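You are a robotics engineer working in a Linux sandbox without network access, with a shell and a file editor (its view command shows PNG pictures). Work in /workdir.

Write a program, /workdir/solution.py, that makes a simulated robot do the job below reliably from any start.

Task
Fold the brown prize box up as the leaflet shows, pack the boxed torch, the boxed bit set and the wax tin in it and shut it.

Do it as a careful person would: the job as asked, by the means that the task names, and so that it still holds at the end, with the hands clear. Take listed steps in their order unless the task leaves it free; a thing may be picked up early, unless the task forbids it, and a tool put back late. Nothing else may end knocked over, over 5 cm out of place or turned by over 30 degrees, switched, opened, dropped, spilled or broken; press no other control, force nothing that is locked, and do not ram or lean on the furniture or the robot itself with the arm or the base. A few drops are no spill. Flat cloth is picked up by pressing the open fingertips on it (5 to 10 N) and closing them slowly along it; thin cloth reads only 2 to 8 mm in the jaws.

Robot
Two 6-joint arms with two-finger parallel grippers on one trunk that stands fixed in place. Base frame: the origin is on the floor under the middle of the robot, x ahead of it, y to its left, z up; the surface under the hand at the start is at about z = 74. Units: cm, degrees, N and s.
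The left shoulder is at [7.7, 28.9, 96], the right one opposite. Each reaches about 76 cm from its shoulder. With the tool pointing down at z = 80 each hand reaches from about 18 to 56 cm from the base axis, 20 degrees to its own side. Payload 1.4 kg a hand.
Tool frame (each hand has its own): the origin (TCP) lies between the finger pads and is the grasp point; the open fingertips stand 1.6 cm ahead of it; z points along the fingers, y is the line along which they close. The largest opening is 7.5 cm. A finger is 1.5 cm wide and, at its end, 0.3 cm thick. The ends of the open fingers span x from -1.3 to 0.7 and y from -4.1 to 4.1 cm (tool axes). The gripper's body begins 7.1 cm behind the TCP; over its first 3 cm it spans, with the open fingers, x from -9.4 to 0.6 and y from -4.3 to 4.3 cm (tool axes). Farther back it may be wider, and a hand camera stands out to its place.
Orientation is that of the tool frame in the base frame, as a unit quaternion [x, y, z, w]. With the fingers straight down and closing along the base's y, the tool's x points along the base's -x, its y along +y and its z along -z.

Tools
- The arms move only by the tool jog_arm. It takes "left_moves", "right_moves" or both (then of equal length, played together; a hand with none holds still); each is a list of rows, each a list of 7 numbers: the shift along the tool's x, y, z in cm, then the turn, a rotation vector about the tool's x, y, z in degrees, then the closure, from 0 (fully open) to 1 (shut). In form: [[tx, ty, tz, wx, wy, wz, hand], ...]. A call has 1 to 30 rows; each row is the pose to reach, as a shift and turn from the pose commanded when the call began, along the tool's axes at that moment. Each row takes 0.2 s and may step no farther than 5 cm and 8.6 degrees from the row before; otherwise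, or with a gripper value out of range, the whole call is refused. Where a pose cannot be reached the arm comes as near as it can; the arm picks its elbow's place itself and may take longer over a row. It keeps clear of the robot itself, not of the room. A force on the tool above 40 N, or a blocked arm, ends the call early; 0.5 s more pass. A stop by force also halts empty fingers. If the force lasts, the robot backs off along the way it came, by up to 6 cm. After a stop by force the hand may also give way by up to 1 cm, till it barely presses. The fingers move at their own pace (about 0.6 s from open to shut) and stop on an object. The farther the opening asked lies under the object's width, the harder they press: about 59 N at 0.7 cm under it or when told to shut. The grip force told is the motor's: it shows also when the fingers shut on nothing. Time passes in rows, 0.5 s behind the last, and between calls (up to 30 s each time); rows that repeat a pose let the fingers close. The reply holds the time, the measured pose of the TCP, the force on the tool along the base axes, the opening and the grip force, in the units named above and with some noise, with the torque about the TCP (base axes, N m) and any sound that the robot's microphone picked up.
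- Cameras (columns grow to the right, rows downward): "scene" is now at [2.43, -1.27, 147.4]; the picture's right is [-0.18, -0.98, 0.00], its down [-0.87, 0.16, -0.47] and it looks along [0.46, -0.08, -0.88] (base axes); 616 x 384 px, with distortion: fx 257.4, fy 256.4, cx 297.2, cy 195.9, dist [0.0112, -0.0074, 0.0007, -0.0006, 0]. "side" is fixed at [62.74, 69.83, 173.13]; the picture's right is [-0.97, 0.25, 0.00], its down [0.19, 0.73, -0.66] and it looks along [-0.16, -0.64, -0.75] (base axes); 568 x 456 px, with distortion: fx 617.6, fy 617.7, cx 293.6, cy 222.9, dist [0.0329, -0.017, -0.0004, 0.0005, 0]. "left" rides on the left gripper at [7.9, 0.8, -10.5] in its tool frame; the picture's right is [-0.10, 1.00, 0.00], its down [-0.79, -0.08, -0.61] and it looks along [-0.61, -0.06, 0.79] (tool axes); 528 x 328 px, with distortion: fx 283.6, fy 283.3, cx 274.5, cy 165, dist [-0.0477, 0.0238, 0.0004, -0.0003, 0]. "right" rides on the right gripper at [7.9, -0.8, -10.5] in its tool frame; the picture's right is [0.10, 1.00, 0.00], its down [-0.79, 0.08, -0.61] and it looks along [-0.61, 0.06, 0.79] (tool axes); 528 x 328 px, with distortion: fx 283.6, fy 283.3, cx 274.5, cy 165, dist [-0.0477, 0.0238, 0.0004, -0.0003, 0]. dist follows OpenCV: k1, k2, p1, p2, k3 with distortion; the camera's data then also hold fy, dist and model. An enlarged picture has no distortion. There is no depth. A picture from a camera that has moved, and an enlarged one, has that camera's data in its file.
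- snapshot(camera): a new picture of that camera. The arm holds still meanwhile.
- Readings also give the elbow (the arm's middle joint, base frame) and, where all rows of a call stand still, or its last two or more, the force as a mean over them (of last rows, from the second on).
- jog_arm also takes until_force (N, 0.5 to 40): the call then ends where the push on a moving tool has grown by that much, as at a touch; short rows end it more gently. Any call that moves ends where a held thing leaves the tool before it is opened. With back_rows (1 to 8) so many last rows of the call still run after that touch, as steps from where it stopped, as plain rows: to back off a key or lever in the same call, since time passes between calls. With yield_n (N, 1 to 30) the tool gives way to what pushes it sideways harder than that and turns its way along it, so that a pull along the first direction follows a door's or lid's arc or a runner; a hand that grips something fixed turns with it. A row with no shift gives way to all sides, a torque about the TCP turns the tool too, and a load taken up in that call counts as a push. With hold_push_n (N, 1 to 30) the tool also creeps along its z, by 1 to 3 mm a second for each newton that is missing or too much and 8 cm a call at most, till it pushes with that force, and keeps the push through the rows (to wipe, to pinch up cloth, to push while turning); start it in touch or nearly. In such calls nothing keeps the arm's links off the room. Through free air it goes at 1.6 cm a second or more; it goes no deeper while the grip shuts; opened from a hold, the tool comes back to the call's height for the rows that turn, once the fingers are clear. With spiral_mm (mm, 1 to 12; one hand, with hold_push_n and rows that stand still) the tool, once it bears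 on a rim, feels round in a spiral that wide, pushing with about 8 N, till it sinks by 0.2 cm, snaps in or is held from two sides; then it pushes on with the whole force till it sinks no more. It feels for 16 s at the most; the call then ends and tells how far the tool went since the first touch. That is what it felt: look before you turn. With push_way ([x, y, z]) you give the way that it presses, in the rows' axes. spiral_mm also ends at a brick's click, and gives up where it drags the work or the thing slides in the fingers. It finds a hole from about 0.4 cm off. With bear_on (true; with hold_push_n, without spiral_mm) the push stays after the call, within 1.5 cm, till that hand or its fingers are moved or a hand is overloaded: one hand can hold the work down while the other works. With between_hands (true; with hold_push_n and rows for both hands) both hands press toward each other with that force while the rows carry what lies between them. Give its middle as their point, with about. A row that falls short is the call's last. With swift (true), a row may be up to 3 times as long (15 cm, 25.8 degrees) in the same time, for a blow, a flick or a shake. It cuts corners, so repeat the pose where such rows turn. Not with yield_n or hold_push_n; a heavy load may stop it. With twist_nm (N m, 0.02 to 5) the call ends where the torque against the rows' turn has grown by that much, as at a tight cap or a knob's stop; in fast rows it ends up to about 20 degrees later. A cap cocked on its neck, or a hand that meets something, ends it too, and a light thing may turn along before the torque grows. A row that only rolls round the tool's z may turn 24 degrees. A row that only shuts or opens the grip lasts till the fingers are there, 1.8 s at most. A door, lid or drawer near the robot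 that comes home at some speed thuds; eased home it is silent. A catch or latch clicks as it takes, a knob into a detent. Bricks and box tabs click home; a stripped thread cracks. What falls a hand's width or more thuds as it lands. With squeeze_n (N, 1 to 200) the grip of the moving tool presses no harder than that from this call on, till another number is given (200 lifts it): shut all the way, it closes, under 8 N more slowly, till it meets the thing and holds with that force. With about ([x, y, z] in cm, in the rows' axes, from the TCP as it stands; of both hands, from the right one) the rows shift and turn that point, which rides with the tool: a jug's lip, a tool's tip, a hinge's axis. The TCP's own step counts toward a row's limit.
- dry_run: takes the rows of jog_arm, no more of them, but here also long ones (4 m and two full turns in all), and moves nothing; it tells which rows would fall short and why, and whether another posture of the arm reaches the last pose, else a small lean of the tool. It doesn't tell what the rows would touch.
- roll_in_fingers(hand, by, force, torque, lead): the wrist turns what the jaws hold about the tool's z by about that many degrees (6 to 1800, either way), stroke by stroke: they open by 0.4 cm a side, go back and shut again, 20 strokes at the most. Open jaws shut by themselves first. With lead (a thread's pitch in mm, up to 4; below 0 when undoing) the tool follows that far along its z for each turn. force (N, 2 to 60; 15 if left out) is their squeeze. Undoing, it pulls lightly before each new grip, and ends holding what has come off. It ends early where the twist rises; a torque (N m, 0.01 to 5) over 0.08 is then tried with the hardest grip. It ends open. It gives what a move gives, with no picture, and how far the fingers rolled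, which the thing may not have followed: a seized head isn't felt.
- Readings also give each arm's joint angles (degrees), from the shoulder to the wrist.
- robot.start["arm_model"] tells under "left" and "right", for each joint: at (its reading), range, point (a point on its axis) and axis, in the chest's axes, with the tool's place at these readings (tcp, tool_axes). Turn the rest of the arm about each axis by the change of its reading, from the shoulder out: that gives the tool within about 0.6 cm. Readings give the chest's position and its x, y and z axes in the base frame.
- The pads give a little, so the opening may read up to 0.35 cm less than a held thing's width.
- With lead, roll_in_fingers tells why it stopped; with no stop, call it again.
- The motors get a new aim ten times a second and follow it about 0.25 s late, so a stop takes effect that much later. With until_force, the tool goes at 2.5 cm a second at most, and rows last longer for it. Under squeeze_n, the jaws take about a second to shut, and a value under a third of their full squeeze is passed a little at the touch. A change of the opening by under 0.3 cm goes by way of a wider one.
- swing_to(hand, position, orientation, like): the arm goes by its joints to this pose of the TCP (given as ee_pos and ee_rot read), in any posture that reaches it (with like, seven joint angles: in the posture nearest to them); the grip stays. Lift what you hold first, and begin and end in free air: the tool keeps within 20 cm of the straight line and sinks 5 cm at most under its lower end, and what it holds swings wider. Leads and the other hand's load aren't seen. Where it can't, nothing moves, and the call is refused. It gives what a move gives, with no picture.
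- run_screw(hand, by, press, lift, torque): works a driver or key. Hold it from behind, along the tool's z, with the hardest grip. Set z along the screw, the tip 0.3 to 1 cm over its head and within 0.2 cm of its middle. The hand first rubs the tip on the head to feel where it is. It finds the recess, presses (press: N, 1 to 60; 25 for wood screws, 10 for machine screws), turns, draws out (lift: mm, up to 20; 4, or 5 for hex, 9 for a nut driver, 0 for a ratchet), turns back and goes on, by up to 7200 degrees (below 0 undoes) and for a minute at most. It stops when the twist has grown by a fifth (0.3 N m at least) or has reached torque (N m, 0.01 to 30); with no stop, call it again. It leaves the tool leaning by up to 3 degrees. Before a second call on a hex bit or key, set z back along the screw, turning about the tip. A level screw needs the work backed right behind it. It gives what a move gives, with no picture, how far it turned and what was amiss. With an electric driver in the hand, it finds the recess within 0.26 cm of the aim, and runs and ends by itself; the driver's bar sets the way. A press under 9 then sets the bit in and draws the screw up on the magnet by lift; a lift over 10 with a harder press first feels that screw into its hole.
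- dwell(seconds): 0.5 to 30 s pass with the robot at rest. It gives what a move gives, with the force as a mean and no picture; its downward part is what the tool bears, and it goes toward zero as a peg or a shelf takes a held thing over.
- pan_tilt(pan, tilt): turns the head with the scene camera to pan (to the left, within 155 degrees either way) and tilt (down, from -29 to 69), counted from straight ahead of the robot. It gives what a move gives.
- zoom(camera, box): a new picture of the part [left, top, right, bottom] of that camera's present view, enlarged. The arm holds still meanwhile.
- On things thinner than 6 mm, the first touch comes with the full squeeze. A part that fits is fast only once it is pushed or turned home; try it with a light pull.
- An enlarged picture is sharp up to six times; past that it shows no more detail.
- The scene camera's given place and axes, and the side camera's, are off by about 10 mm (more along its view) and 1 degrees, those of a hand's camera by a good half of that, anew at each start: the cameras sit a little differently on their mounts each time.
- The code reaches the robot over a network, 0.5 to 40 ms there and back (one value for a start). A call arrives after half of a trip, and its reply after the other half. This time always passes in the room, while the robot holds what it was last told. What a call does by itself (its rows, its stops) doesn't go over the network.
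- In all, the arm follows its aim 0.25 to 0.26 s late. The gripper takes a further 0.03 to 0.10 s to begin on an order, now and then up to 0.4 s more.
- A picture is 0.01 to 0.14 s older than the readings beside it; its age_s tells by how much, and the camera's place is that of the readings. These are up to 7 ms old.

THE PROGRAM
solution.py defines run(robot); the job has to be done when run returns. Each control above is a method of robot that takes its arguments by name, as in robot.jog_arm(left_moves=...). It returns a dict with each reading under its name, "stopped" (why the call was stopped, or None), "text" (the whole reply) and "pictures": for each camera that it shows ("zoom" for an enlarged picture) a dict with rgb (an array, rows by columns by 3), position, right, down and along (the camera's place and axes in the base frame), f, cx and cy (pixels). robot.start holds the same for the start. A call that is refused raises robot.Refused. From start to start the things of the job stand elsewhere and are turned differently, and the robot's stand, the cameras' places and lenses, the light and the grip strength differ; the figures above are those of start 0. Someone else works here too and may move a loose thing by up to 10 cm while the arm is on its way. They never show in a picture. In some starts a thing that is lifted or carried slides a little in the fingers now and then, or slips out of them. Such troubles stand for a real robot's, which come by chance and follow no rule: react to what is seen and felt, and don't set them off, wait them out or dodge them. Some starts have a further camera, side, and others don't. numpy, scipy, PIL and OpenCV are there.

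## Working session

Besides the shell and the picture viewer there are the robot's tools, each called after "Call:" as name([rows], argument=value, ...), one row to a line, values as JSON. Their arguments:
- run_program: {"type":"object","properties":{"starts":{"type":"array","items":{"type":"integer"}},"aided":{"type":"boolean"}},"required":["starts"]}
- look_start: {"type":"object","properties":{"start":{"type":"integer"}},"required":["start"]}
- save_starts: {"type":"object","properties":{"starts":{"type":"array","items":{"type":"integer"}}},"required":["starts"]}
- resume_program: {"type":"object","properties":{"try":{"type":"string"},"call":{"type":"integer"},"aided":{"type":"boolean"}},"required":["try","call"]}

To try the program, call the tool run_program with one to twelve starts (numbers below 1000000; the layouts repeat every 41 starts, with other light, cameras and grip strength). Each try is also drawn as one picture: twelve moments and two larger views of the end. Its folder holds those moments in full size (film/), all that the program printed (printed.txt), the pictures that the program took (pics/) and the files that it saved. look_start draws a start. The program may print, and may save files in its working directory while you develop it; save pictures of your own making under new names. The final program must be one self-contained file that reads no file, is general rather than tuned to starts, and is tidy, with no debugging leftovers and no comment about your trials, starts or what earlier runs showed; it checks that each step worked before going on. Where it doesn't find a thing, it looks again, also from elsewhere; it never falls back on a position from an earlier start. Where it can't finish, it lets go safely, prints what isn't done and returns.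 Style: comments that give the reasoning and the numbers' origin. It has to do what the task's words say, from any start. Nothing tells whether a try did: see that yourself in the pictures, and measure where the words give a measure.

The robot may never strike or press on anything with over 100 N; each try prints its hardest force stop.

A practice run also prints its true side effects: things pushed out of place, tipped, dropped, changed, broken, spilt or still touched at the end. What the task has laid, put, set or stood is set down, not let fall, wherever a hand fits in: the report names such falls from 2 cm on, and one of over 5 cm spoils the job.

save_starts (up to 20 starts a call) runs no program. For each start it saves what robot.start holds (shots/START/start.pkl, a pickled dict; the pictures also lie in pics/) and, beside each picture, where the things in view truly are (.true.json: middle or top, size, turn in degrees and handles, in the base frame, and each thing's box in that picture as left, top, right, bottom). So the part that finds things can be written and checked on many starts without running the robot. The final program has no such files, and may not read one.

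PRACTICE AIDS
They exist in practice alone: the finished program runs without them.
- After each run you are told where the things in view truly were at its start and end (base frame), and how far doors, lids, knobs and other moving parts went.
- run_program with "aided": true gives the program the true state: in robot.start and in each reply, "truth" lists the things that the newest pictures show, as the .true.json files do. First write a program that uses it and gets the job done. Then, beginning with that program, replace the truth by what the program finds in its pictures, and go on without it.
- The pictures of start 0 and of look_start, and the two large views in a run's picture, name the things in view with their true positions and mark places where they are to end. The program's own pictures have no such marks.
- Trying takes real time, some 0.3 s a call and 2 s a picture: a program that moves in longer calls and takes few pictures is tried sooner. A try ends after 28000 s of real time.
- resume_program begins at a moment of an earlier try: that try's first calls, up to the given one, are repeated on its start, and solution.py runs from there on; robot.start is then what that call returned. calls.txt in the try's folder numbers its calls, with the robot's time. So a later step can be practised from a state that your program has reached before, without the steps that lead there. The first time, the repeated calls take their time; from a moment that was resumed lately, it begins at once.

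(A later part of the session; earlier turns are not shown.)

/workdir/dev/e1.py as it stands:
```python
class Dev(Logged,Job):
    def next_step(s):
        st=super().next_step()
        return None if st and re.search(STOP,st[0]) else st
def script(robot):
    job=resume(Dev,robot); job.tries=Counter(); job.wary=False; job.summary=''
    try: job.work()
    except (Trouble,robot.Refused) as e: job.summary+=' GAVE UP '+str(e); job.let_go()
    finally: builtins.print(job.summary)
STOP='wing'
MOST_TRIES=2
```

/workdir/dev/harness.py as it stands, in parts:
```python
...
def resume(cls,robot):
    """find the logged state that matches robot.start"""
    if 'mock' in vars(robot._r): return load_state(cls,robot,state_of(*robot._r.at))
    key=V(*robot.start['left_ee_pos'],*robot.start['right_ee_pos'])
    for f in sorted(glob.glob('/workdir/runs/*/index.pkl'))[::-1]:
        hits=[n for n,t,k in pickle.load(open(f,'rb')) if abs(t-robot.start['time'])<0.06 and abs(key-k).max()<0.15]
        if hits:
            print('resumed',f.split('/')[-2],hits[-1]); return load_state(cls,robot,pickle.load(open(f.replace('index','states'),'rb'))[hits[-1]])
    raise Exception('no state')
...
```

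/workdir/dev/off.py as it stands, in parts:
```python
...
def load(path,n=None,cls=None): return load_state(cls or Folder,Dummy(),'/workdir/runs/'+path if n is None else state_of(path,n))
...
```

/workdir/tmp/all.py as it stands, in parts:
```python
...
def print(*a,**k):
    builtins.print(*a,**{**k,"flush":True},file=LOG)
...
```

```bash
cd /workdir && cat src/90_job.py src/80_pack.py
```

```text
# ------------------------------------------------------------------ the job

MOST_TRIES = 6
# Poses of the box (x, y, turn) to choose from, and those at which both arms have the most room
# before and after the front wall is rolled.
BOX_POSES = V(*product(np.arange(26, 50, 1.5), np.arange(-22, -1, 1.5), range(-24, 29, 4)))
HANDIEST = {False: V(38, -10, -3), True: V(35.5, -7, 14)}


def carried(points, poses, back=False):
    """Points of the box frame as they lie with the box at each of these poses, or the other way round."""
    flat, origins, turns = points[:, :2] @ (1, 1j), poses[:, :2] @ (1, 1j), np.exp(1j * np.radians(poses[:, 2]))
    flat = (flat[:, None] - origins) / turns if back else flat[:, None] * turns + origins
    return np.stack([flat.real, flat.imag, 0 * flat.real], -1)


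class Job(Packer):
    def __init__(self, robot):
        super().__init__(robot)
        self.tries = Counter()

    def awkwardness(self, poses):
        """A cost for having the box at each of these poses."""
        card, shape = self.card, Card(Pose(), self.card.angles)
        # The table must lie under the fingers that pin the floor and that lift the near flaps.
        supported = [(-7, -4, 0), (-7, 3, 0)]
        supported += [(-13.5, 0, 0)] * int(card.angles["near side"] < 45)
        supported += [(-12.5, -19, 0)] * int(card.rolled and card.angles["near wing"] < 45)
        overhang = -(self.table_edge.inv() @ carried(V(*supported), poses))[..., 0].min(0)
        leaflet = -(self.leaflet.inv() @ carried(shape.corners, poses))[..., 0].max(0)
        items = np.full(len(poses), 9.0)
        for item, share in product([item for item in self.items if not item.packed], (0.5, 1)):
            rim = item.pose @ np.linspace(item.rim, np.roll(item.rim, 1, 0), 16 // len(item.rim), False).reshape(-1, 3)
            rim = carried(rim, share * poses + (1 - share) * V(*card.pose.p[:2], card.pose.yaw), back=True)
            gaps = shape.distance(rim.reshape(-1, 3), ["floor", *ROLLED]).reshape(rim.shape[:2])
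            if not card.rolled:         # a finger has to get in before the inner wall's edge
                gaps = np.minimum(gaps, np.linalg.norm(rim - V(0, 17.5, 0), axis=2) - 1.2)
            items = np.minimum(items, gaps.min(0) + 2 * (1 - share))
        lacks = V(overhang / 0.6, (5.5 - leaflet) / 2, (2.5 - leaflet) / 0.3, (1.8 - items) / 0.3)
        return (((poses - HANDIEST[card.rolled]) / V(4, 4, 8)) ** 2).sum(1) + (np.maximum(lacks, 0) ** 2).sum(0)

    def better_pose(self, do, cramped):
        """The handiest pose of the box at which a rehearsal finds a way to do the step, if that
        is worth the move or the arms are too cramped where it now lies."""
        real = self.card
        *costs, present = self.awkwardness(np.vstack([BOX_POSES, V(*real.pose.p[:2], real.pose.yaw)]))
        failed = [real.pose] if cramped else []
        try:
            for k in np.argsort(costs):
                if len(failed) > 12 or (costs[k] > present - 2 and not cramped):
                    break
                pose = on_table(*BOX_POSES[k])
                if not any((pose.gap(tried) < V(2.5, 7)).all() for tried in failed):
                    self.card, self.rehearsing = Card(pose, real.angles), True
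                    with suppress(Trouble):
                        do()
                    failed.append(pose)
        except Ready:
            return self.card.pose
        finally:
            self.card, self.rehearsing = real, False
        return None

    def let_go(self):
        """From wherever a stroke broke off: stop pressing, free the fingers and lift them clear."""
        for hand, arm in sorted(self.arms.items(), key=lambda pair: -pair[1].push[2]):      # the pinning hand last
            if arm.tip.p[2] < TABLE + 20:
                self.withdraw(hand, 7, min(arm.opening + 1.5, FULL_OPENING))

    def flap_step(self, name, most):
        """Lift a flap until the jaws can take it, then bend it over."""
        angle, extra = self.card.angles[name], 5 * self.tries["bend the " + name]
        if name.endswith(" ear"):
            return "bend the " + name, {name: 78}, lambda: self.ear_stroke(name, min(most + extra, 150))
        # Low angles are hard to see, and those of the far flaps read too small.
        doubt = 2 * max(self.tries["lift the " + name] - self.tries["bend the " + name], 0)
        doubt += min(angle, 4) * name.startswith("far")
        if lifts := sum(int(angle + doubt < least) for least in ((4, 9, 16) if "side" in name else (5, 16))):
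            return "lift the " + name, {name: 24}, lambda: self.lift_stroke(name, lifts)
        return "bend the " + name, {name: 77}, lambda: self.clamp_stroke(name, min(most + extra, 150))

    def next_step(self):
        """The first thing on the leaflet that is still to do: its name, the angles that it
        should leave, and how to do it."""
        card, angles = self.card, self.card.angles

        def short(name, enough):
            return angles[name] < enough - 4 * self.tries["bend the " + name]

        if not card.rolled:
            for side in SIDES:
                if short(side + " side", 70) and angles[side + " front ear"] < 25:
                    return self.flap_step(side + " side", 142)
            for name in "near front ear", "far front ear":
                if short(name, 64):
                    return self.flap_step(name, 135)
            if angles["wall top"] + angles["inner wall"] < 25:
                return "crease the inner wall", dict(zip(FRONT_CHAIN, (46, 4, 46))), self.crease_stroke
            if angles["front wall"] < 36:
                return "raise the front wall", {"front wall": 52}, self.raise_stroke
            return "roll the front wall", ROLLED, self.front_stroke
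        if not self.clicked and self.tries["lock the tabs"] < 2:
            return "lock the tabs", dict(zip(FRONT_CHAIN, (52, 20, 70))), self.front_stroke
        for name in "near back ear", "far back ear":
            if short(name, 64) and card.lid_turn < 80:
                return self.flap_step(name, 135)
        if card.lid_turn < 13:
            for name, most, enough in ("near wing", 135, 62), ("far wing", 135, 62), ("lid flap", 150, 70):
                if short(name, enough):
                    return self.flap_step(name, most)
            return "lift the lid", {"back wall": 18, "lid": 4}, self.lid_lift
        if card.lid_turn < 40:
            return "raise the back wall", {"back wall": 48, "lid": 7, "near back ear": 86, "far back ear": 86}, self.back_stroke
        for item in self.items:
            if card.lid_turn < 80 and not item.packed:
                return "pack the " + item.name, {}, lambda: self.pack_stroke(item)
        if card.lid_turn < 175 or min(angles[name] for name in (*WINGS, "lid flap")) < 50:
            return "shut the lid", SHUT, self.shut_stroke
        return None

    def attempt(self, do, outcome):
        """Do a step and see what came of it. Returns the trouble that it ran into, if any."""
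        before, trouble = self.card, None
        try:
            do()
            self.card = self.card.bent(outcome)
        except (Trouble, self.robot.Refused) as error:
            trouble = error
            self.note_trouble(error)
            self.let_go()
        self.wary = not isinstance(trouble, Moved)          # a false alarm must not come again and again
        self.observe(self.card.bent(outcome), before)
        return trouble

    def work(self):
        trouble, rounds = None, Counter()
        while step := self.next_step():
            what, outcome, do = step
            if self.tries[what] >= MOST_TRIES or rounds[what] >= 2 * MOST_TRIES:
                raise Trouble("could not " + what + (": %s" % trouble if trouble else ""))
            self.variety, self.demand = min(0.15 * self.tries[what], 0.4), 0 if rounds[what] < 2 else -2
            if goal := self.better_pose(do, isinstance(trouble, NoRoom)):
                self.note_step("move to", goal)
                self.attempt(lambda: (self.slide if self.card.rolled else self.drag)(goal), {})
            self.note_step(what)
            trouble = self.attempt(do, outcome)
            rounds[what] += 1
            self.tries[what] += not isinstance(trouble, (NoRoom, Moved))        # these come before anything is touched


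def run(robot):
    job = Job(robot)
    try:
        job.survey()
        job.work()
        if not job.clicked:
            print("Not sure: the front wall stands, but its tabs were not heard to click.")
    except (Trouble, robot.Refused) as trouble:
        with suppress(Trouble, robot.Refused):
            job.let_go()
        print("Not done, the box is not folded, packed and shut: %s." % trouble)


# ------------------------------------------------------------------ packing

ZONE_GRID = np.array([(x, y, 1.0) for x in np.linspace(-5.6, 5.6, 17) for y in np.linspace(-5, 3.6, 14)])
CARRY = 5.8             # clears the walls, which are 4.4 cm high


def item_grip(item, turn, tilt, rock):
    """The fingertips' pose in an item's frame: astride its middle, 0.6 cm above its underside."""
    R = RZ(turn) @ RX(rock) @ tool(0, tilt)
    x, y, _ = R @ V(0.4, 0, 0.8)          # from the middle of the pads' contact to the tips
    return lifted(Pose((x, y, 0.6 - item.size[2] / 2 + item.size[1] / 2 * abs(sin(rock))), R))


class Packer(Folder):
    def places_for(self, item):
        """Poses on the box's floor that leave room for the items still outside."""
        others = [thing for thing in self.items if thing is not item]
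        inside = [thing.at(self.card.pose.inv() @ thing.pose) for thing in others if thing.packed]
        waiting = [min(thing.radius, thing.size[0] / 2) + 0.2 for thing in others if not thing.packed]
        free = np.min([zone_gap(ZONE_GRID)] + [thing.distance(ZONE_GRID) for thing in inside], 0)
        places = []
        for spot, yaw in product(ZONE_GRID[free > item.size[1] / 2], range(0, 360, 15)):
            laid = item.at(Pose((*spot[:2], CARD + item.size[2] / 2), RZ(yaw)))
            if zone_gap(laid.pose @ item.rim).min() < 0 or any(
                    min(thing.distance(laid.pose @ item.rim).min(), laid.distance(thing.pose @ thing.rim).min()) < 0.9
                    for thing in inside):
                continue
            spots = [ZONE_GRID[np.minimum(free, laid.distance(ZONE_GRID) - 0.5) > radius] for radius in waiting]
            if all(map(len, spots)) and (len(spots) < 2 or cdist(*spots).max() > sum(waiting)):
                places.append(self.card.pose @ laid.pose)
        if not places:
            raise Trouble("there is no room in the box for the " + item.name)
        return places

    def carry_stroke(self, item, places):
        wide, picks = item.size[1] + 2.2, []
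        for hand, turn, tilt, rock in product(HANDS, range(0, 360, 30 if item.round else 180),
                                              (0, -15, 15, -30, 30, 42), (0, -12, 12, -24, 24)):
            if item.size[1] * abs(sin(rock)) > item.size[2] - 0.9:      # the higher finger would miss its side
                continue
            down = stop(item.pose @ item_grip(item, turn, tilt, rock), wide)
            picks.append(Stroke(hand, [up(down, CARRY), down], [self.card] * 2, abs(tilt) / 100 + abs(rock) / 40, (turn, tilt)))
        for pick in allowed(picks, [item.name]):
            self.rate(pick)
        picks = sorted((pick for pick in picks if pick.joints), key=lambda pick: -pick.score)
        chance, strokes = np.random.default_rng(0), []
        for pick, _ in product(picks[:24], range(60)):
            place, rock = places[chance.integers(len(places))], chance.choice((0, 0, -10, 10))
            first = stop(item.pose @ item_grip(item, *pick.detail, 0), 0)
            last = stop(place @ item_grip(item, *pick.detail, rock), item.size[1] + 0.8)
            # The hand turns the way round that its roll joint allows.
            change = np.subtract(*(self.arms[pick.hand].joints_for(end[0]) for end in (last, first)))
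            turn = change[0] - change[5] + wrap(place.yaw - item.pose.yaw - change[0] + change[5])
            way = [up(stop(Pose(first[0].p + share * (last[0].p - first[0].p), RZ(share * turn) @ first[0].R), item.size[1]),
                      CARRY) for share in (0.25, 0.5, 0.75)]
            strokes.append(Stroke(pick.hand, [*pick.stops, *way, up(last, CARRY), last], [self.card] * 7,
                                  pick.cost + abs(rock) / 40, first))
        return self.best_alone(allowed(strokes, [item.name, "floor"]))

    def pack_stroke(self, item):
        stroke = self.carry_stroke(item, self.places_for(item))
        hand, arm = stroke.hand, self.arms[stroke.hand]
        above, down, *way, over, last = stroke.stops
        self.approach({hand: above})
        seen = search_item(self.hand_view(hand), item, self.card, item.pose.p)
        if self.wary and not (seen and item.distance(seen @ item.rim).max() < 1.2):
            raise Moved("the %s has been moved" % item.name)
        down = down[0].shifted(np.clip((seen or item.pose).p - item.pose.p, -0.8, 0.8))
        self.go(hand, down, down, speed=8)
        self.go(hand, *[stop(down, 0)] * 4, squeeze_n=30)
        self.note_grip(item, seen, arm)
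        if arm.opening < 1.5:
            raise Trouble("the fingers missed the " + item.name)
        self.go(hand, up(stroke.detail, CARRY), *[place[0] for place in way], over[0], speed=14, carrying=True)
        self.peek(cam=hand)
        self.go(hand, last[0].shifted(V(0, 0, -0.2)), speed=6)
        arm.asked_opening = arm.opening
        self.go(hand, last, last, last, over, squeeze_n=200)
```

```bash
cd /workdir && python -c "
import pickle
for n,t,k in pickle.load(open('runs/070_start2/index.pkl','rb')):
    if 205<n<220: print(n,t,[round(float(x),2) for x in k])
"; sed -n 208,218p runs/070_start2/calls.txt | cut -c1-150; cat runs/070_start2/log.txt | cut -c1-400 | head -60
```

```text
206 375.6 [28.68, -8.54, 76.37, 34.38, -29.94, 75.77]
207 377.3 [32.99, -7.35, 76.27, 36.45, -29.41, 75.77]
208 379.0 [32.89, -7.25, 81.68, 35.54, -29.42, 81.4]
209 383.0 [25.85, 35.71, 102.05, 25.99, -36.31, 101.95]
210 383.7 [25.64, 36.05, 101.88, 25.99, -36.32, 101.95]
211 384.4 [25.64, 36.05, 101.88, 25.93, -36.35, 102.13]
212 384.4 [25.64, 36.05, 101.88, 25.93, -36.35, 102.13]
213 384.4 [25.64, 36.05, 101.88, 25.93, -36.35, 102.13]
215 392.0 [24.77, 0.03, 82.51, 31.51, -15.33, 81.49]
216 392.0 [24.77, 0.03, 82.51, 31.51, -15.33, 81.49]
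217 394.5 [24.76, 0.03, 82.5, 31.67, -15.43, 75.75]
218 397.6 [27.6, -0.72, 77.76, 31.66, -15.42, 75.78]
219 402.1 [27.57, -0.81, 77.75, 31.67, -15.43, 75.78]
208 379.0 s jog_arm
209 383.0 s jog_arm
210 383.7 s swing_to
211 384.4 s swing_to
212 384.4 s zoom
213 385.2 s snapshot
214 388.4 s dry_run
215 392.0 s jog_arm
216 392.0 s zoom
217 394.5 s jog_arm
218 397.6 s jog_arm
cal left 119/0.5 128/0.4 174/0.4 184/0.4 140/0.4 148/0.7 112/0.6 93/0.5 117/0.3 145/0.2 78/0.3 107/0.5 [ 0.7  0.7  1.1 -0.9 -1.9 -2.4 -0.7  0.6 -0.2]
fit0 
   => [37 64s] (36.1,-6.5,3.3)  T (36.1,-6.5,3.3)  
cal right 139/0.3 96/0.5 119/0.2 154/0.5 93/0.3 100/0.4 117/0.4 55/0.3 79/0.2 115/0.4 [ 0.5  0.4  1.2 -1.9 -0.9  0.1 -0.8  0.7 -0.1]
fit0 
   => [64 117s] (36.1,-6.5,3.3)  T (36.1,-6.5,3.3)  
room [52.02 10.32 74.  ] -0.6936714884238373 [18.2 -6.6 74. ] 0.3063285115761627 -47 28.2204377649632
<0.82 r[-9  0]z[-1  0]> #65 move to (35.0,-10.0,0.0)  <1.00 l[-5  3]z[0 0] r[  0 -19]z[0 0]> gain3.6 TROUBLE Moved the box has been moved
[69]  l[-4.6  2.9  6. ]e[-0.1 -0.1  0.1]o0.0F[0 0 0] r[ -0.1 -18.9   5.8]e[-0.1  0.1 -0.2]o0.0F[0 1 0] (36.6,-7.3,3.1) 
fit0 
   => [76 132s] (36.1,-6.5,3.3)  T (36.1,-6.6,3.2)  
#76 lift near side  <0.81 r[-9  0]z[-1  0]> | sq:0/6.7 9:2/3.8 | sq:2/6.7 14:30/6.5 | sq:12/6.9 14:41/6.3 fit0 
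   => [101 182s] (35.8,-6.5,3.6) ns=18 T (35.9,-6.5,3.4)  
<0.29 r[-10   2]z[-1 -5]> #102 move to (35.0,-10.0,0.0)  <1.00 l[-5  3]z[0 0] r[  0 -19]z[0 0]> gain4.0 TROUBLE Moved the box has been moved
[106]  l[-4.8  3.   6.1]e[-0.3  0.   0.1]o0.0F[1 0 0] r[ -0.1 -18.7   5.9]e[-0.1  0.3 -0.1]o0.0F[1 0 0] (36.4,-7.2,3.1) 
fit0 
   => [113 199s] (35.8,-6.5,3.6)  T (35.9,-6.5,3.4)  
#113 bend near side  <0.39 l[-10  -2]z[-2  5]> 0.37:72e-0.3,-0.1 0.29:137e0.3,0.2 fit0 
   => [123 230s] (36.0,-6.6,3.9) ns=79 T (36.0,-6.6,3.7)  
<0.76 r[9 0]z[1 0]> #124 move to (35.0,-10.0,0.0)  <1.00 l[-4  3]z[0 0] r[  0 -19]z[0 0]> gain3.6 TROUBLE Moved the box has been moved
[128]  l[-4.4  2.9  5.7]e[ 0.1 -0.1 -0.2]o0.0F[ 0  0 -1] r[ -0.  -18.8   5.8]e[-0.   0.2 -0.2]o0.0F[0 0 1] (36.6,-7.3,3.5) 
fit0 
   => [135 246s] (36.0,-6.6,3.9)  T (36.0,-6.6,3.8)  
#135 lift far side  <0.75 r[9 0]z[1 0]> | sq:1/6.1 9:3/4.2 | sq:3/6.5 14:30/6.2 | sq:14/5.7 14:39/5.1 fit0 
   => [162 298s] (35.5,-6.7,4.6) fs=10 T (35.4,-6.7,4.6) fs=17 
<0.75 r[9 0]z[1 0]> #163 move to (35.0,-10.0,0.0)  <0.97 l[0 3]z[0 0] r[  0 -19]z[0 0]> gain0.4 fit0 
   => [172 313s] (35.1,-9.9,1.3)  T (35.1,-9.9,1.4) fs=17 
#172 lift far side  <0.74 r[9 0]z[1 0]>  | sq:17/6.4 14:45/5.5 fit0 
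   => [189 339s] (33.0,-10.2,3.8) fs=14 T (33.0,-10.1,3.8) fs=19 
#189 bend far side  <0.63 r[10  2]z[2 0]>  0.21:78e0.4,-0.4 0.2:141e0.4,-0.1 fit0 
   => [200 365s] (32.8,-10.3,3.9) fs=82 T (32.8,-10.3,4.0)  
<0.72 l[-11  11]z[-4  4] r[ 4 -4]z[0 0]> #201 move to (36.5,-10.0,-4.0)  <1.00 l[-4  3]z[0 0] r[  0 -19]z[0 0]> gain1.1   >>[205] stopped in row 6 (right hand): the force on the tool passed its limit at 40 N (the readings are from after the stop); the commanded pose is now the me
fit0 
   => [213 384s] (35.3,-9.8,2.1)  T (35.3,-9.8,2.0)  
#213 bend near front ear  <0.64 l[-11  11]z[-2  3] r[-4 -4]z[ 2 -5]> gain0.6 held:15e-4.2,-2.5 [220]  l[-8.  10.3  1.7]e[-2.5  4.2 -0.6]o0.0F[ 2 -5 -2] (35.5,-10.5,3.3) fw=-3 iw=2 ns=106 nfe=15
fit0 
   => [225 410s] (35.3,-9.8,1.7) nfe=6 T (35.3,-9.8,1.7) nfe=2 
#225 bend near front ear  <0.58 l[-11  11]z[-2  3] r[ 5 -4]z[-3 -5]> gain2.7 held:19e-4.4,-2.7 [232]  l[-8.4 10.2  1.7]e[-2.7  4.4 -0.5]o0.0F[ 3 -6 -3] (35.9,-10.4,1.6) ns=97 nfe=19
fit0 
   => [237 435s] (35.4,-9.6,1.8) nfe=9 T (35.4,-9.6,1.8) nfe=5 
#237 bend near front ear  <0.66 l[-10  11]z[-3  5] r[ 4 -4]z[0 0]>  held:144e-0.2,-0.3 [244]  l[-6.3  5.6  1.9]e[-0.3  0.2 -0.3]o0.0F[-1  0  1] (36.0,-10.3,1.6) ns=82 nfe=144
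fit0 
   => [249 458s] (35.3,-9.6,1.9) ns=76 nfe=82 nW=3 fs=80 T (35.4,-9.6,1.8) ns=73 nW=0 
#249 bend far front ear  <0.66 l[11 11]z[-1  3] r[-5 -4]z[-3 -2]>  held:9e-2.0,-2.3 [256]  l[8.1 8.  2.9]e[2.5 2.  0.7]o0.0F[-3 -3  0] (36.2,-10.1,1.6) ns=73 nW=0 fs=108 ffe=9
fit0 
   => [261 483s] (35.6,-9.4,1.9)  T (35.7,-9.4,1.8) ns=73 nW=0 
#261 bend far front ear  <0.58 l[11 11]z[-1  3] r[-5 -4]z[-1 -3]>  held:2e-0.7,-2.1 [268]  l[8.1 6.3 3. ]e[2.2 0.7 0.8]o0.0F[-2 -2 -2] (36.3,-10.0,1.5) ns=73 nW=0 fs=109
fit0 
   => [273 509s] (35.6,-9.2,2.1) ffe=2 T (35.7,-9.2,1.8) ns=73 nW=0 
#273 bend far front ear  <0.52 l[11 11]z[-1  6] r[ 0 -4]z[-3 -1]>  held:136e-0.1,-0.4 [280]  l[6.6 5.3 2.3]e[0.4 0.1 0.1]o0.0F[ 0 -1 -2] (36.5,-9.8,1.8) ns=73 nW=0 fs=75 ffe=136
fit0 
   => [285 534s] (35.9,-9.1,1.9) fs=77 ffe=77 T (35.9,-9.0,1.9) ns=73 nW=0 fs=74 
#285 crease inner wall  <0.79 l[ 0 16]z[-3  4] r[ -3 -14]z[-3 -1]>  |:1,1e0.2,0.1 :-0,0,1e4.3,2.7 :-0,0,1e3.5,1.1 :-0,0,1e2.4,0.4 :-0,0,1e1.3,-0.1 :-0,0,1e1.7,0.4 :-0,0,1e1.0,-0.2 :-0,0,1e1.8,-0.6 :-0,0,1e-1.7,-0.8 :-0,0,1e-0.3,-1.1 [306]  l[-0.5 11.3  3.2]e[-0.5  0.3 -1.2]o0.0F[0 0 0] (36.7,-9.6,1.8) ns=73 nW=0 fs=74
fit0 
   => [311 577s] (36.2,-8.9,1.9) ns=73 T (36.1,-8.9,2.1) nW=0 fs=74 
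#311 crease inner wall  <0.74 l[ 0 16]z[-3  4] r[ -3 -14]z[0 0]>  |:1,0e3.6,2.6 |:1,0e0.2,0.2 :-1,0,0e4.0,2.0 :-1,0,0e3.5,1.3 :-1,0,0e2.4,0.4 :-1,0,0e1.3,-0.1 :-1,0,0e1.7,0.4 :-1,0,0e1.2,0.0 :-1,0,0e1.7,-0.6 :-1,0,0e-1.7,-0.9 :-1,0,0e-0.3,-1.0 [333]  l[-0.5 11.3  3.3]e[-0.5  0.3 -1.1]o0.0F[ 0 -1  2] (36.7,-9.6,1.8) nW=0 fs=74
fit0 
   => [338 624s] (36.2,-8.9,1.8)  T (36.2,-8.9,2.0) nW=0 fs=74 
#338 crease inner wall  <0.75 l[-2 16]z[-3  4] r[  0 -14]z[-2 -2]>  |:1,0e4.1,2.7 |:1,0e0.2,-0.1 :0,1,1e4.9,2.8 :0,1,1e3.6,1.1 :0,1,1e2.4,0.1 :0,1,1e1.3,-0.2 :0,1,1e1.9,0.2 :0,1,1e1.1,-0.4 :0,1,1e1.7,-0.9 :0,1,1e-1.5,-1.2 :0,1,1e-0.3,-1.4 [362]  l[-2.4 11.3  3. ]e[-0.4  0.3 -1.4]o0.0F[0 0 0] (36.7,-9.5,1.7) nW=0 fs=74
fit0 
```

```bash
cd /workdir && sed -i "s/if abs(t-robot.start\['time'\])<0.06 and/if -0.06<robot.start['time']-t<1.5 and/" dev/harness.py && ./build.sh dev/e1.py && cat src/40_rig.py src/60_plan.py
```

```text
# ------------------------------------------------------------------ moving

# Balls (x, y, z, radius) about the fingertips that cover a hand, measured on pictures:
# first both fingers, then camera, stalk, motor, plug and the plate that carries the fingers.
FINGER = [(0, -0.4, 0.4), (0, -1.5, 0.55), (-1.3, -1.5, 0.55), (0, -3, 0.6), (-1.4, -3, 0.6), (-2.8, -3, 0.6),
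          (-0.3, -5, 0.9), (-2.5, -5, 0.8), (-4.8, -5, 0.7), (-0.6, -7.3, 1.3), (-4, -7.3, 1.2), (-8.3, -7.4, 1.2)]
FINGER_BALLS = 2 * len(FINGER)
HAND_BALLS = np.array(
    [(x, side * (radius - 0.25), z, radius) for side in (-1, 1) for x, z, radius in FINGER]
    + [(7.9, 0, -12.4, 2.1), (4.5, 0, -13, 1.0), (1.5, 0, -13.5, 1.0), (-4.4, 0, -12.5, 3.2), (-4.4, 0, -16, 3.2),
       (-8.3, 0, -12.3, 2.2)] + [(x, y, -9.5, 1.7) for x in (-0.6, -4.4, -8.2) for y in (-3.1, 0, 3.1)])
ARM_GAP = 2.0       # the robot, reckoning without the calibration, refuses to bring its arms nearer
ROW_LIMIT = V(4.9, 8.5)


def arm_balls(arm, q, opening, errors=None):
    """Balls that cover hand, wrist and forearm."""
    errors = arm.errors if errors is None else errors
    joints, axis, tcp = arm.links(q + errors[:6])
    hand = HAND_BALLS[:, :3].copy()
    hand[:FINGER_BALLS, 1] += np.sign(hand[:FINGER_BALLS, 1]) * opening / 2
    centres = [(tcp @ TIP) @ hand, [joints[3], joints[3] + 4.5 * axis, joints[3] + 7 * axis],
               np.linspace(joints[2], joints[1], 7)]
    return np.c_[arm.stand(errors) @ np.vstack(centres), np.r_[HAND_BALLS[:, 3], 3.4, 3.4, 4.8, [3.8] * 7]]


def stop(pose, opening=None, force=(0, 0, 0), at=None):
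    """A place on a path: fingertip pose, opening, and the force to exert at the point `at`."""
    arm = np.zeros(3) if at is None else at - pose.p
    return pose, opening, np.r_[force, np.cross(arm, force)]


def jog_row(start, pose, opening):
    step = start.inv() @ pose
    return np.r_[step.p, to_rotvec(step.R), np.clip(1 - opening / FULL_OPENING, 0, 1)].tolist()


def in_step(paths):
    """The hands' paths row by row, the shorter one drawn out so that they end together."""
    count = max(len(path) for path in paths.values())
    return [{hand: path[k * len(path) // count] for hand, path in paths.items()} for k in range(count)]


class Rig:
    """The robot, moved and seen in true coordinates."""

    def __init__(self, robot):
        self.robot = robot
        self.arms = {hand: Arm(hand, robot.start) for hand in HANDS}
        self.lenses = {name: View(picture, camera_pose(picture)) for name, picture in robot.start["pictures"].items()}
        self.head_fix = Pose()          # from the head camera's given pose to its true one
        self.clicked = False

    def take(self, reply):
        for arm in self.arms.values():
            arm.read(reply)
        self.clicked |= bool(re.search(r"heard: .*click", reply["text"]))

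    def in_small_steps(self, rows, limit=ROW_LIMIT):
        steps = [{hand: (self.arms[hand].commanded, None) for hand in rows[0]}]
        for row in rows:
            last = steps[-1]
            parts = int(np.max([last[hand][0].gap(row[hand][0]) / limit for hand in row])) + 1
            steps += [{hand: (last[hand][0].toward(pose, share), opening) for hand, (pose, opening) in row.items()}
                      for share in np.arange(1, parts + 1) / parts]
        return steps[1:]

    def play(self, paths, carrying=False, **options):
        """Run joint paths {hand: [(joints, opening, push), ...]} together, a row each. Returns why
        the robot stopped or fell short, or None."""
        if min(joint_margin(q) for path in paths.values() for q, *_ in path) < 1.0:
            raise Trouble("a pose is out of reach")
        rows = [{hand: (self.arms[hand].lead(q, push), opening) for hand, (q, opening, push) in aims.items()}
                for aims in in_step(paths)]
        # Card that only passes between the fingers, or the jolt with which a meant push begins,
        # is no reason to give a stroke up.
        harmless = [] if carrying else ["left the tool"] * 4
        harmless += ["passed its limit"] * any(push.any() for path in paths.values() for *_, push in path)
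        while rows:
            rows, moves = self.in_small_steps(rows), {}
            for hand in rows[0]:
                arm = self.arms[hand]
                moves[hand + "_moves"] = [jog_row(arm.commanded, *row[hand]) for row in rows[:30]]
                arm.commanded, arm.asked_opening = rows[:30][-1][hand]
            reply = self.robot.jog_arm(**moves, **options)
            self.take(reply)
            why = reply["stopped"] or ("out of reach" if "out of reach" in reply["text"] else None)
            if not why:
                rows = rows[30:]
            elif excuse := next((words for words in harmless if words in why), None):
                harmless.remove(excuse)
                still = {hand: (arm.commanded, arm.asked_opening) for hand, arm in self.arms.items()}
                rows = [{**still, **row} for row in rows[int(re.search(r"\d+", why + " 1")[0]) - 1:] or rows[-1:]]
                for arm in self.arms.values():          # a stop ends the push of both hands
                    arm.commanded, arm.lost = arm.read_pose, True
                rows[:1] = self.in_small_steps(rows[:1], V(0.5, 2))         # taken up with a jolt, it would slip
            else:
                for hand in HANDS if reply["stopped"] else paths:
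                    self.arms[hand].resync()
                return why
        return None

    def dry_run(self, rows):
        """The hands that the robot would not let follow these rows of {hand: joints}."""
        moves = {}
        for hand in rows[0]:
            arm = self.arms[hand]
            moves[hand + "_moves"] = [jog_row(arm.commanded, arm.nominal_pose(row[hand]), 4) for row in rows]
        text = self.robot.dry_run(**moves)["text"]
        return [hand for hand in HANDS if hand + " hand would fall short" in text]

    def line(self, hand, stops, speed=10):
        """A joint path along straight lines through fingertip poses, at `speed` cm/s.
        Bare poses will do as stops."""
        arm = self.arms[hand]
        here, opening, push, path = arm.target, arm.asked_opening, arm.push, []
        for place in stops:
            there, wanted, load = stop(place) if isinstance(place, Pose) else place
            wanted = opening if wanted is None else wanted
            distance, angle = here.gap(there)
            distance = max(distance, abs(wanted - opening) / 2)
            rows = int(max(distance / min(0.2 * speed, 3), angle / min(6, 1.5 * speed),
                           abs(load - push)[:3].max() / 3.6)) + 1
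            for share in np.arange(1, rows + 1) / rows:
                path.append((arm.joints_for(here.toward(there, share)), opening + share * (wanted - opening),
                             push + share * (load - push)))
            here, opening, push = there, wanted, load
        return path

    def through(self, hand, postures, opening):
        """A path through these joint angles on which all joints turn evenly, easing in and out."""
        arm, path = self.arms[hand], []
        for start, end in zip([arm.aim] + postures, postures):
            poses = [arm.nominal_pose(q) for q in np.linspace(start, end, 5)]
            distance, angle = np.max([a.gap(b) for a, b in zip(poses, poses[1:])], 0) * 4
            rows = int(max(distance / 4.2, angle / 7.2)) + 1
            for share in np.minimum((np.arange(rows + 1) + 0.4) / rows, 1):
                path.append((start + share * (end - start), opening, np.zeros(6)))
        return path

    def run(self, paths, **options):
        why = self.play(paths, **options)
        if why:
            raise Trouble("a move was stopped (%s)" % why)

    def go(self, hand, *stops, speed=10, **options):
        self.run({hand: self.line(hand, stops, speed)}, **options)

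    def withdraw(self, hand, height, opening):
        """Stop pressing, wherever the hand has got to, and lift it straight up."""
        arm = self.arms[hand]
        arm.aim = in_range(arm.q)
        self.play({hand: [(arm.aim, opening, share * arm.push) for share in (0.7, 0.4, 0.1, 0, 0)]}, squeeze_n=200)
        self.play({hand: [(in_range(q), *rest) for q, *rest in self.line(hand, [arm.tip.shifted(V(0, 0, height))], 6)]})

    def realign(self, hand):
        """A stop shifts the pose that the robot counts rows from by an untold amount.
        A move to a pose given outright makes it known again."""
        arm = self.arms[hand]
        if arm.lost:
            with suppress(self.robot.Refused):
                self.take(self.robot.swing_to(hand=hand, position=arm.commanded.p.tolist(),
                                              orientation=Rotation.from_matrix(arm.commanded.R).as_quat().tolist()))
                arm.trim, arm.lost = np.zeros(6), False

    def wait(self, seconds):
        self.take(self.robot.dwell(seconds=seconds))

    def settle(self, *hands, tolerance=0.1):
        """Trim the command until the hands, in free air, are where they should be."""
        for _ in range(3):
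            off = [self.arms[hand] for hand in hands
                   if self.arms[hand].tip.gap(self.arms[hand].target)[0] > tolerance]
            if not off:
                return
            for arm in off:
                miss = arm.aim - arm.link_angles
                overshot = (miss * arm.heading < 0) & (abs(miss) > 0.12)
                arm.heading = np.where(overshot, np.sign(miss), arm.heading)
                arm.trim = np.clip(arm.trim + np.where(overshot, 0, miss), -1, 1)
            self.play({arm.name: [(arm.aim, arm.asked_opening, arm.push)] for arm in off})

    def hand_view(self, hand):
        arm = self.arms[hand]
        picture = self.robot.snapshot(camera=hand)["pictures"][hand]
        return View(picture, arm.true_camera(arm.link_angles, arm.errors))

    def head_view(self, points=None, margin=3):
        """The head camera's whole picture, or the part with these points and a margin, enlarged."""
        if points is None:
            picture = self.robot.snapshot(camera="scene")["pictures"]["scene"]
            self.lenses["scene"] = View(picture, camera_pose(picture))
        else:
            lens = self.lenses["scene"]
            pose, size = self.head_fix @ lens.pose, V(*lens.rgb.shape[1::-1])
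            uv = lens.project(points, pose)
            extent = np.ptp(uv, axis=0) + 2 * margin * lens.focal / (pose.inv() @ points)[:, 2].mean()
            half = size / 2 * np.clip((extent / size).max(), 1 / 6, 1)
            centre = np.clip((uv.min(0) + uv.max(0)) / 2, half, size - half)
            picture = self.robot.zoom(camera="scene", box=np.r_[centre - half, centre + half].tolist())["pictures"]["zoom"]
        return View(picture, self.head_fix @ camera_pose(picture))


# ------------------------------------------------------------------ choosing how to reach

HOLD_FORCE = V(0, 0, -16)         # a crease resists with 3 to 5 N; this pins the box against that
TABLE_FRICTION = 0.7
SINK = 0.35             # a pressing hand aims this much too low, so that it has landed before it pushes
FLOOR_SPOTS = np.array([(x, y, CARD) for x in (-4.5, 0, 4.5) for y in (-4, 3)])


def finger_edges(opening):
    """Points on the outer edges of both fingers, about the fingertips."""
    back = np.arange(0, 7.7, 0.1)
    thick = opening / 2 + np.interp(back, (0, 3, 7.7), (0.15, 0.75, 2.4))
    return np.vstack([np.c_[x, side * thick, -back] for x in (0.55 + 0 * back, -0.55 - back) for side in (-1, 1)])


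def lifted(pose):
    """A pose raised so that the lower corner of the fingertips comes where their middle was."""
    return pose.shifted(V(0, 0, 0.55 * abs(pose.R[2, 0])))


def up(place, height):
    return stop(place[0].shifted(V(0, 0, height)), place[1])


def apart(a, b):
    """The least distance between two sets of balls."""
    return (cdist(a[:, :3], b[:, :3]) - a[:, 3:] - b[:, 3]).min()


def cart_gap(arm, q, opening):
    """How far a posture is from being refused for nearing the robot's cart (fitted to dry runs).
    The robot judges this without the calibration."""
    x, _, z, radius = arm_balls(arm, q, opening, 0 * arm.errors).T
    return (np.hypot(np.maximum(x - 15.4, 0), np.maximum(z - 83.6, 0)) - radius).min() - 2


def elbow_room(gap):
    """The score for arms that come this near each other."""
    return np.where(gap > ARM_GAP, (gap - ARM_GAP) / 3, -np.inf)


class NoRoom(Trouble):
    """The arms can't do a step where the box now lies."""


class Stroke:
    """One way for a hand to do something: its stops, the box's state at each, and a rating.
    The other hand is at work beside it for the first `shared` stops."""

    def __init__(self, hand, stops, cards, cost=0.0, detail=None, shared=None):
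        self.hand, self.stops, self.cards, self.cost, self.detail = hand, stops, cards, cost, detail
        self.shared = shared or len(stops)
        self.score, self.balls, self.joints, self.touched = 1 - cost, None, [], ()

    def add_cost(self, extra):
        self.cost, self.score = self.cost + extra, self.score - extra


def allowed(strokes, touched):
    """Let the fingers touch these things in these strokes."""
    for stroke in strokes:
        stroke.touched = touched
    return strokes


class Planner(Rig):
    """Chooses strokes that the arms can do, and ways to them."""

    def __init__(self, robot):
        super().__init__(robot)
        self.items, self._card = [], None
        self.leaflet, self.table_edge, self.wall, self.clutter = None, None, None, None
        self.chance = np.random.default_rng(0)
        self.variety = 0.0          # chance costs make a further try at a step differ from the last
        self.demand = 0             # rather than do with a lower score than this, the box is moved

    @property
    def card(self):
        """The state that the box is taken to be in. What is packed goes along with it."""
        return self._card

    @card.setter
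    def card(self, card):
        for item in self.items:
            if item.packed:
                item.pose = card.pose @ self._card.pose.inv() @ item.pose
        self._card = card

    def room_gap(self, balls):
        """The least distance of these balls to the robot's mounting plate, to the leaflet, which leans
        back by about 25 degrees, to the right-hand limit, and to low things left of the items."""
        (x, y, z), local = balls[:, :3].T, self.leaflet.inv() @ balls[:, :3]
        plate = np.hypot(np.maximum(x - 11.5, 0), np.maximum(z - 97, 0))
        leaflet = np.maximum(0.4 * local[:, 2] - local[:, 0], local[:, 1])
        clutter = np.maximum(self.clutter - y, z - TABLE - 4)
        return (np.min([plate, leaflet, y - self.wall, clutter], 0) - balls[:, 3]).min()

    def vary(self, strokes):
        for stroke, extra in zip(strokes, self.chance.uniform(0, self.variety, len(strokes))):
            stroke.add_cost(extra)

    def gaps(self, balls, card, touched=()):
        """From each ball to the nearest panel or item, other than those named."""
        gaps = card.distance(balls[:, :3], [name for name in PANELS if name not in touched])
        for item in self.items:
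            if item.name not in touched:
                gaps = np.minimum(gaps, item.distance(balls[:, :3]))
        return gaps - balls[:, 3]

    def rate(self, stroke):
        """Score a stroke: 1 less its cost if it has room everywhere. Only the fingers may come
        near the things that it names as touched."""
        arm, count = self.arms[stroke.hand], len(stroke.stops)
        stroke.score, joints, score, swept = -np.inf, [], 1.0, []
        for pose, _, push in stroke.stops:
            q = arm.joints_for(pose)
            score = min(score, (min(joint_margin(q), joint_margin(q + arm.strain(q, push))) - 2) / 6)
            if score < 0:
                return
            joints.append(q)
        wrist, widest = np.array(joints)[:, 3:], max(place[1] for place in stroke.stops)
        for k in np.unique(np.r_[1, stroke.shared - 1, np.linspace(0, count - 1, 7).astype(int),
                                 wrist.argmin(0), wrist.argmax(0)]):
            q, card, (_, opening, push) = joints[k], stroke.cards[k], stroke.stops[k]
            balls, strained = arm_balls(arm, q, opening), q + arm.strain(q, push)
            body = balls[FINGER_BALLS:]
            score = min(score, self.gaps(balls, card, stroke.touched).min() / 0.6, self.gaps(body, card).min() / 1.2,
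                        (body[:, 2] - body[:, 3] - TABLE - 2).min() / 1.2, self.room_gap(balls) / 1.5,
                        cart_gap(arm, strained, widest) / 0.5)
            if score < 0:
                return
            if k < stroke.shared:
                swept.append(balls)
                stroke.joints.append(strained)
        stroke.score, stroke.balls = score - stroke.cost, np.unique(np.vstack(swept), axis=0)

    def attitudes(self, hand, place):
        """Hand axes worth trying at a place, each with a small cost for leaning."""
        arm = self.arms[hand]
        bearing = atan2(*(arm.foot - place)[1::-1])
        leans = [(0, 0), *product((18, 36, 50), (-80, -40, 0, 40, 80))]
        for (lean, toward), facing in product(leans, range(-100, 101, 25)):
            R = RZ(bearing) @ tool(facing, lean, toward)
            if joint_margin(arm.joints_for(Pose(place, R))) > 4:
                yield R, lean / 300

    def holds(self, hand, cards, spots, force=HOLD_FORCE):
        """Ways to press shut fingers on one of these spots while the box goes through these states."""
        strokes = []
        for spot in spots:
            places = [card.pose @ spot - V(0, 0, SINK) for card in cards]
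            if (self.table_edge.inv() @ V(*places))[:, 0].min() < 1.5:
                continue
            drag = TABLE_FRICTION * unit(places[-1] - places[0])
            for R, cost in self.attitudes(hand, places[0] + V(0, 0, 6)):
                stops = [stop(lifted(Pose(place, R)), 0, force - force[2] * drag * (k > 0))
                         for k, place in enumerate(places)]
                strokes.append(Stroke(hand, [up(stops[0], 6), *stops, up(stops[-1], 6)],
                                      [cards[0], *cards, cards[0]], cost))
        touched = [name for name in PANELS if cards[0].distance(cards[0].pose @ spots, [name]).min() < 0.6]
        return allowed(strokes, touched)

    def refused(self, *strokes):
        """Those of these strokes, done one after the other, that the robot's own collision check would stop."""
        aims, rows = {stroke.hand: self.arms[stroke.hand].aim for stroke in strokes}, []
        for stroke in strokes:
            for q in [*np.linspace(aims[stroke.hand], stroke.joints[0], 4)[1:-1], *stroke.joints[:13]]:
                aims[stroke.hand] = q
                rows.append(dict(aims))
        stopped = self.dry_run(rows)
        return [stroke for stroke in strokes if stroke.hand in stopped]

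    def best_alone(self, strokes):
        """The stroke with the best score. Rating only lowers a score, so few need to be rated."""
        self.vary(strokes)
        while strokes and (stroke := max(strokes, key=lambda stroke: stroke.score)).score > self.demand:
            if stroke.balls is None:
                self.rate(stroke)
            elif self.refused(stroke):
                stroke.score = -np.inf
            else:
                self.noted((stroke.score, stroke))
                return stroke
        raise NoRoom("no hand can get there")

    def best_pair(self, strokes, holds):
        """The stroke and hold with the best score that have room beside each other."""
        self.vary(strokes + holds)
        standing = np.array([arm_balls(arm := self.arms[hold.hand], arm.joints_for(hold.stops[1][0]), 0) for hold in holds])
        hands = np.array([hold.hand for hold in holds])
        room = np.full((len(strokes), len(holds)), np.inf)
        while room.size:
            scores = np.minimum(np.add.outer(*([way.score for way in ways] for ways in (strokes, holds))) - 1, room)
            row, column = np.unravel_index(scores.argmax(), scores.shape)
            stroke, hold = strokes[row], holds[column]
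            if scores.max() <= self.demand:
                break
            if stroke.balls is None:
                self.rate(stroke)
            elif room[row, column] == np.inf:
                mates = standing[hands != stroke.hand, FINGER_BALLS - 3:]
                gaps = cdist(mates[..., :3].reshape(-1, 3), stroke.balls[:, :3]) - stroke.balls[:, 3]
                room[row] = -np.inf
                room[row, hands != stroke.hand] = elbow_room((gaps.min(1).reshape(mates.shape[:2]) - mates[..., 3]).min(1))
            elif hold.balls is None:
                self.rate(hold)
            elif (exact := elbow_room(apart(stroke.balls, hold.balls))) < scores.max():
                room[row, column] = exact
            elif refused := self.refused(hold, stroke):
                refused[0].score = -np.inf
            else:
                self.noted((scores.max(), stroke, hold))
                return stroke, hold
        raise NoRoom("the hands have no room to work together")

    def pin(self, *holds):
        self.run({hold.hand: self.line(hold.hand, [*[up(hold.stops[1], height) for height in (1.4, 0.7, 0.3, 0, 0)],
                                                   hold.stops[1]], 8) for hold in holds})

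    def unpin(self, *holds):
        self.run({hold.hand: self.line(hold.hand, [up(hold.stops[-2], 0), hold.stops[-1]]) for hold in holds})

    def route(self, hand, place, mate_joints):
        """A path through free air to a stop, round whatever is in the way."""
        arm = self.arms[hand]
        opening = max(place[1], arm.asked_opening)
        mate = arm_balls(self.arms[other(hand)], mate_joints, FULL_OPENING)

        def room(q):
            balls = arm_balls(arm, q, opening)
            return min(self.gaps(balls, self.card).min(), (balls[:, 2] - balls[:, 3]).min() - TABLE - 4,
                       self.room_gap(balls), cart_gap(arm, q, opening) + 1, apart(balls, mate) - ARM_GAP + 1,
                       joint_margin(q))

        start, end = arm.aim, arm.joints_for(place[0])
        needed = min(2.0, room(start) - 0.3, room(end) - 0.3)
        chance, vias = np.random.default_rng(0), []
        for attempt in range(300):
            path = self.through(hand, vias + [end], place[1])
            if all(room(q) > needed - attempt / 150 for q, *_ in path):
                return path
            shares = sorted(chance.uniform(0, 1, 1 + attempt % 2))
            pull = chance.uniform(0.1, min(1, 0.3 + attempt / 20), 6)
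            vias = [(1 - pull) * (start + share * (end - start)) + pull * arm.parked for share in shares]
        raise Trouble("there is no free way for the %s hand" % hand)

    def travel(self, places):
        """Bring hands to their stops, together if they keep clear of each other that way."""
        joints, paths = {hand: arm.q for hand, arm in self.arms.items()}, {}
        for hand, place in places.items():
            paths[hand] = self.route(hand, place, joints[other(hand)])
            joints[hand] = paths[hand][-1][0]
        if len(paths) == 2 and all(apart(*(arm_balls(self.arms[hand], *aims[hand][:2]) for hand in HANDS)) > ARM_GAP + 1
                                   for aims in in_step(paths)):
            return self.run(paths)
        for hand, path in paths.items():
            self.run({hand: path})

    def rest(self, *hands):
        self.travel({hand: stop(arm.tip_at(arm.parked), arm.asked_opening) for hand, arm in self.arms.items()
                     if hand in hands and abs(arm.aim - arm.parked).max() > 3})
        for hand in hands:
            self.realign(hand)
```

Call:
resume_program(try="070_start2", call=213, aided=true)

```text
start 2: the program ran to its end; ended at 551 s after 86 calls; force stops 1, the hardest at 40 N; side effects: none; picture: runs/072_start2/film.png
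truly, at the start (base frame, cm): brown prize box middle [36.6, -7.3, 74.1], turned -177.0 degrees; boxed torch middle [52.9, 19.3, 75.3], turned 51.0 degrees; brown prize box inside top [36.6, -7.4, 74.3], turned -177.0 degrees; boxed bit set middle [33.6, 14.9, 75.0], turned 17.0 degrees; wax tin middle [23.4, 13.2, 75.0], turned -109.0 degrees; brown prize box right side middle [25.9, -7.8, 74.1], turned to 0.0 degrees (shut 90.0, open 0.0); brown prize box right front ear middle [25.4, 2.0, 74.1], turned to -0.0 degrees (shut 90.0, open 0.0); brown prize box front wall middle [36.1, 2.5, 74.1], turned to -0.0 degrees (shut 90.0, open 0.0); brown prize box wall top middle [36.0, 4.8, 74.1], turned to 0.0 degrees (shut 90.0, open 0.0); brown prize box right back ear middle [26.5, -17.5, 74.1], turned to 0.0 degrees (shut 90.0, open 0.0); steel ball middle [32.3, 32.0, 75.9], turned -90.0 degrees; brown prize box inner wall middle [35.9, 7.2, 74.1], turned to 0.0 degrees (shut 90.0, open 0.0); teal cell middle [36.5, 33.8, 75.7], turned -90.0 degrees; brown prize box back wall middle [37.2, -17.0, 74.1], turned to -0.0 degrees (shut 90.0, open 0.0); steel ball middle [32.3, 36.0, 75.9], turned -90.0 degrees; steel ball middle [32.3, 40.0, 75.9], turned -90.0 degrees
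truly, at the end (base frame, cm): brown prize box middle [36.2, -9.9, 74.1], turned -179.0 degrees; boxed torch middle [52.9, 19.3, 75.3], turned 51.0 degrees; brown prize box inside top [36.2, -10.0, 74.3], turned -179.0 degrees; boxed bit set middle [33.6, 14.9, 75.0], turned 17.0 degrees; wax tin middle [23.4, 13.2, 75.0], turned -109.0 degrees; steel ball middle [32.3, 36.0, 75.9], turned -90.0 degrees; steel ball middle [32.3, 40.0, 75.9], turned -90.0 degrees; steel ball middle [32.3, 32.0, 75.9], turned -90.0 degrees; thumb nut middle [25.2, 39.5, 74.6], turned -90.0 degrees; steel ball middle [32.3, 44.0, 75.9], turned -90.0 degrees; teal cell middle [36.5, 33.8, 75.7], turned -90.0 degrees; thumb nut middle [25.2, 45.5, 74.6], turned -90.0 degrees; brown prize box right lid wing middle [26.9, -29.3, 74.2], turned to 0.4 degrees (shut 90.0, open 0.0); teal cell middle [36.5, 42.2, 75.7], turned -90.0 degrees; control board middle [41.4, 38.0, 76.8], turned -90.0 degrees; brown prize box lid flap middle [36.8, -37.5, 74.2], turned to 0.2 degrees (shut 90.0, open 0.0)
truly, parts that move: brown prize box right side turns from 90 (shut) to 0 (open) degrees: 0 at the start, 0 to 83.1 on the way, 77.7 at the end; brown prize box right front ear turns from 90 (shut) to 0 (open) degrees: -0 at the start, -1 to 131.1 on the way, 75 at the end; brown prize box front wall turns from 90 (shut) to 0 (open) degrees: -0 at the start, -0.1 to 5.1 on the way, -0 at the end; brown prize box wall top turns from 90 (shut) to 0 (open) degrees: 0 at the start, -0.3 to 3.6 on the way, 0.1 at the end; brown prize box right back ear turns from 90 (shut) to 0 (open) degrees: 0 at the start, -1 to 0 on the way, -0.9 at the end; brown prize box inner wall turns from 90 (shut) to 0 (open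) degrees: 0 at the start, 0 to 3 on the way, 0.2 at the end; brown prize box back wall turns from 90 (shut) to 0 (open) degrees: -0 at the start, -0.2 to 0.2 on the way, 0 at the end; brown prize box right lid wing turns from 90 (shut) to 0 (open) degrees: 0.2 at the start, 0.2 to 0.4 on the way, 0.4 at the end
 beNFE beFFE crIW!T crIW!T GAVE UP could not crease the inner wall: the finger did not catch the inner wall
end call 299 t 549.7 cpu 19
```

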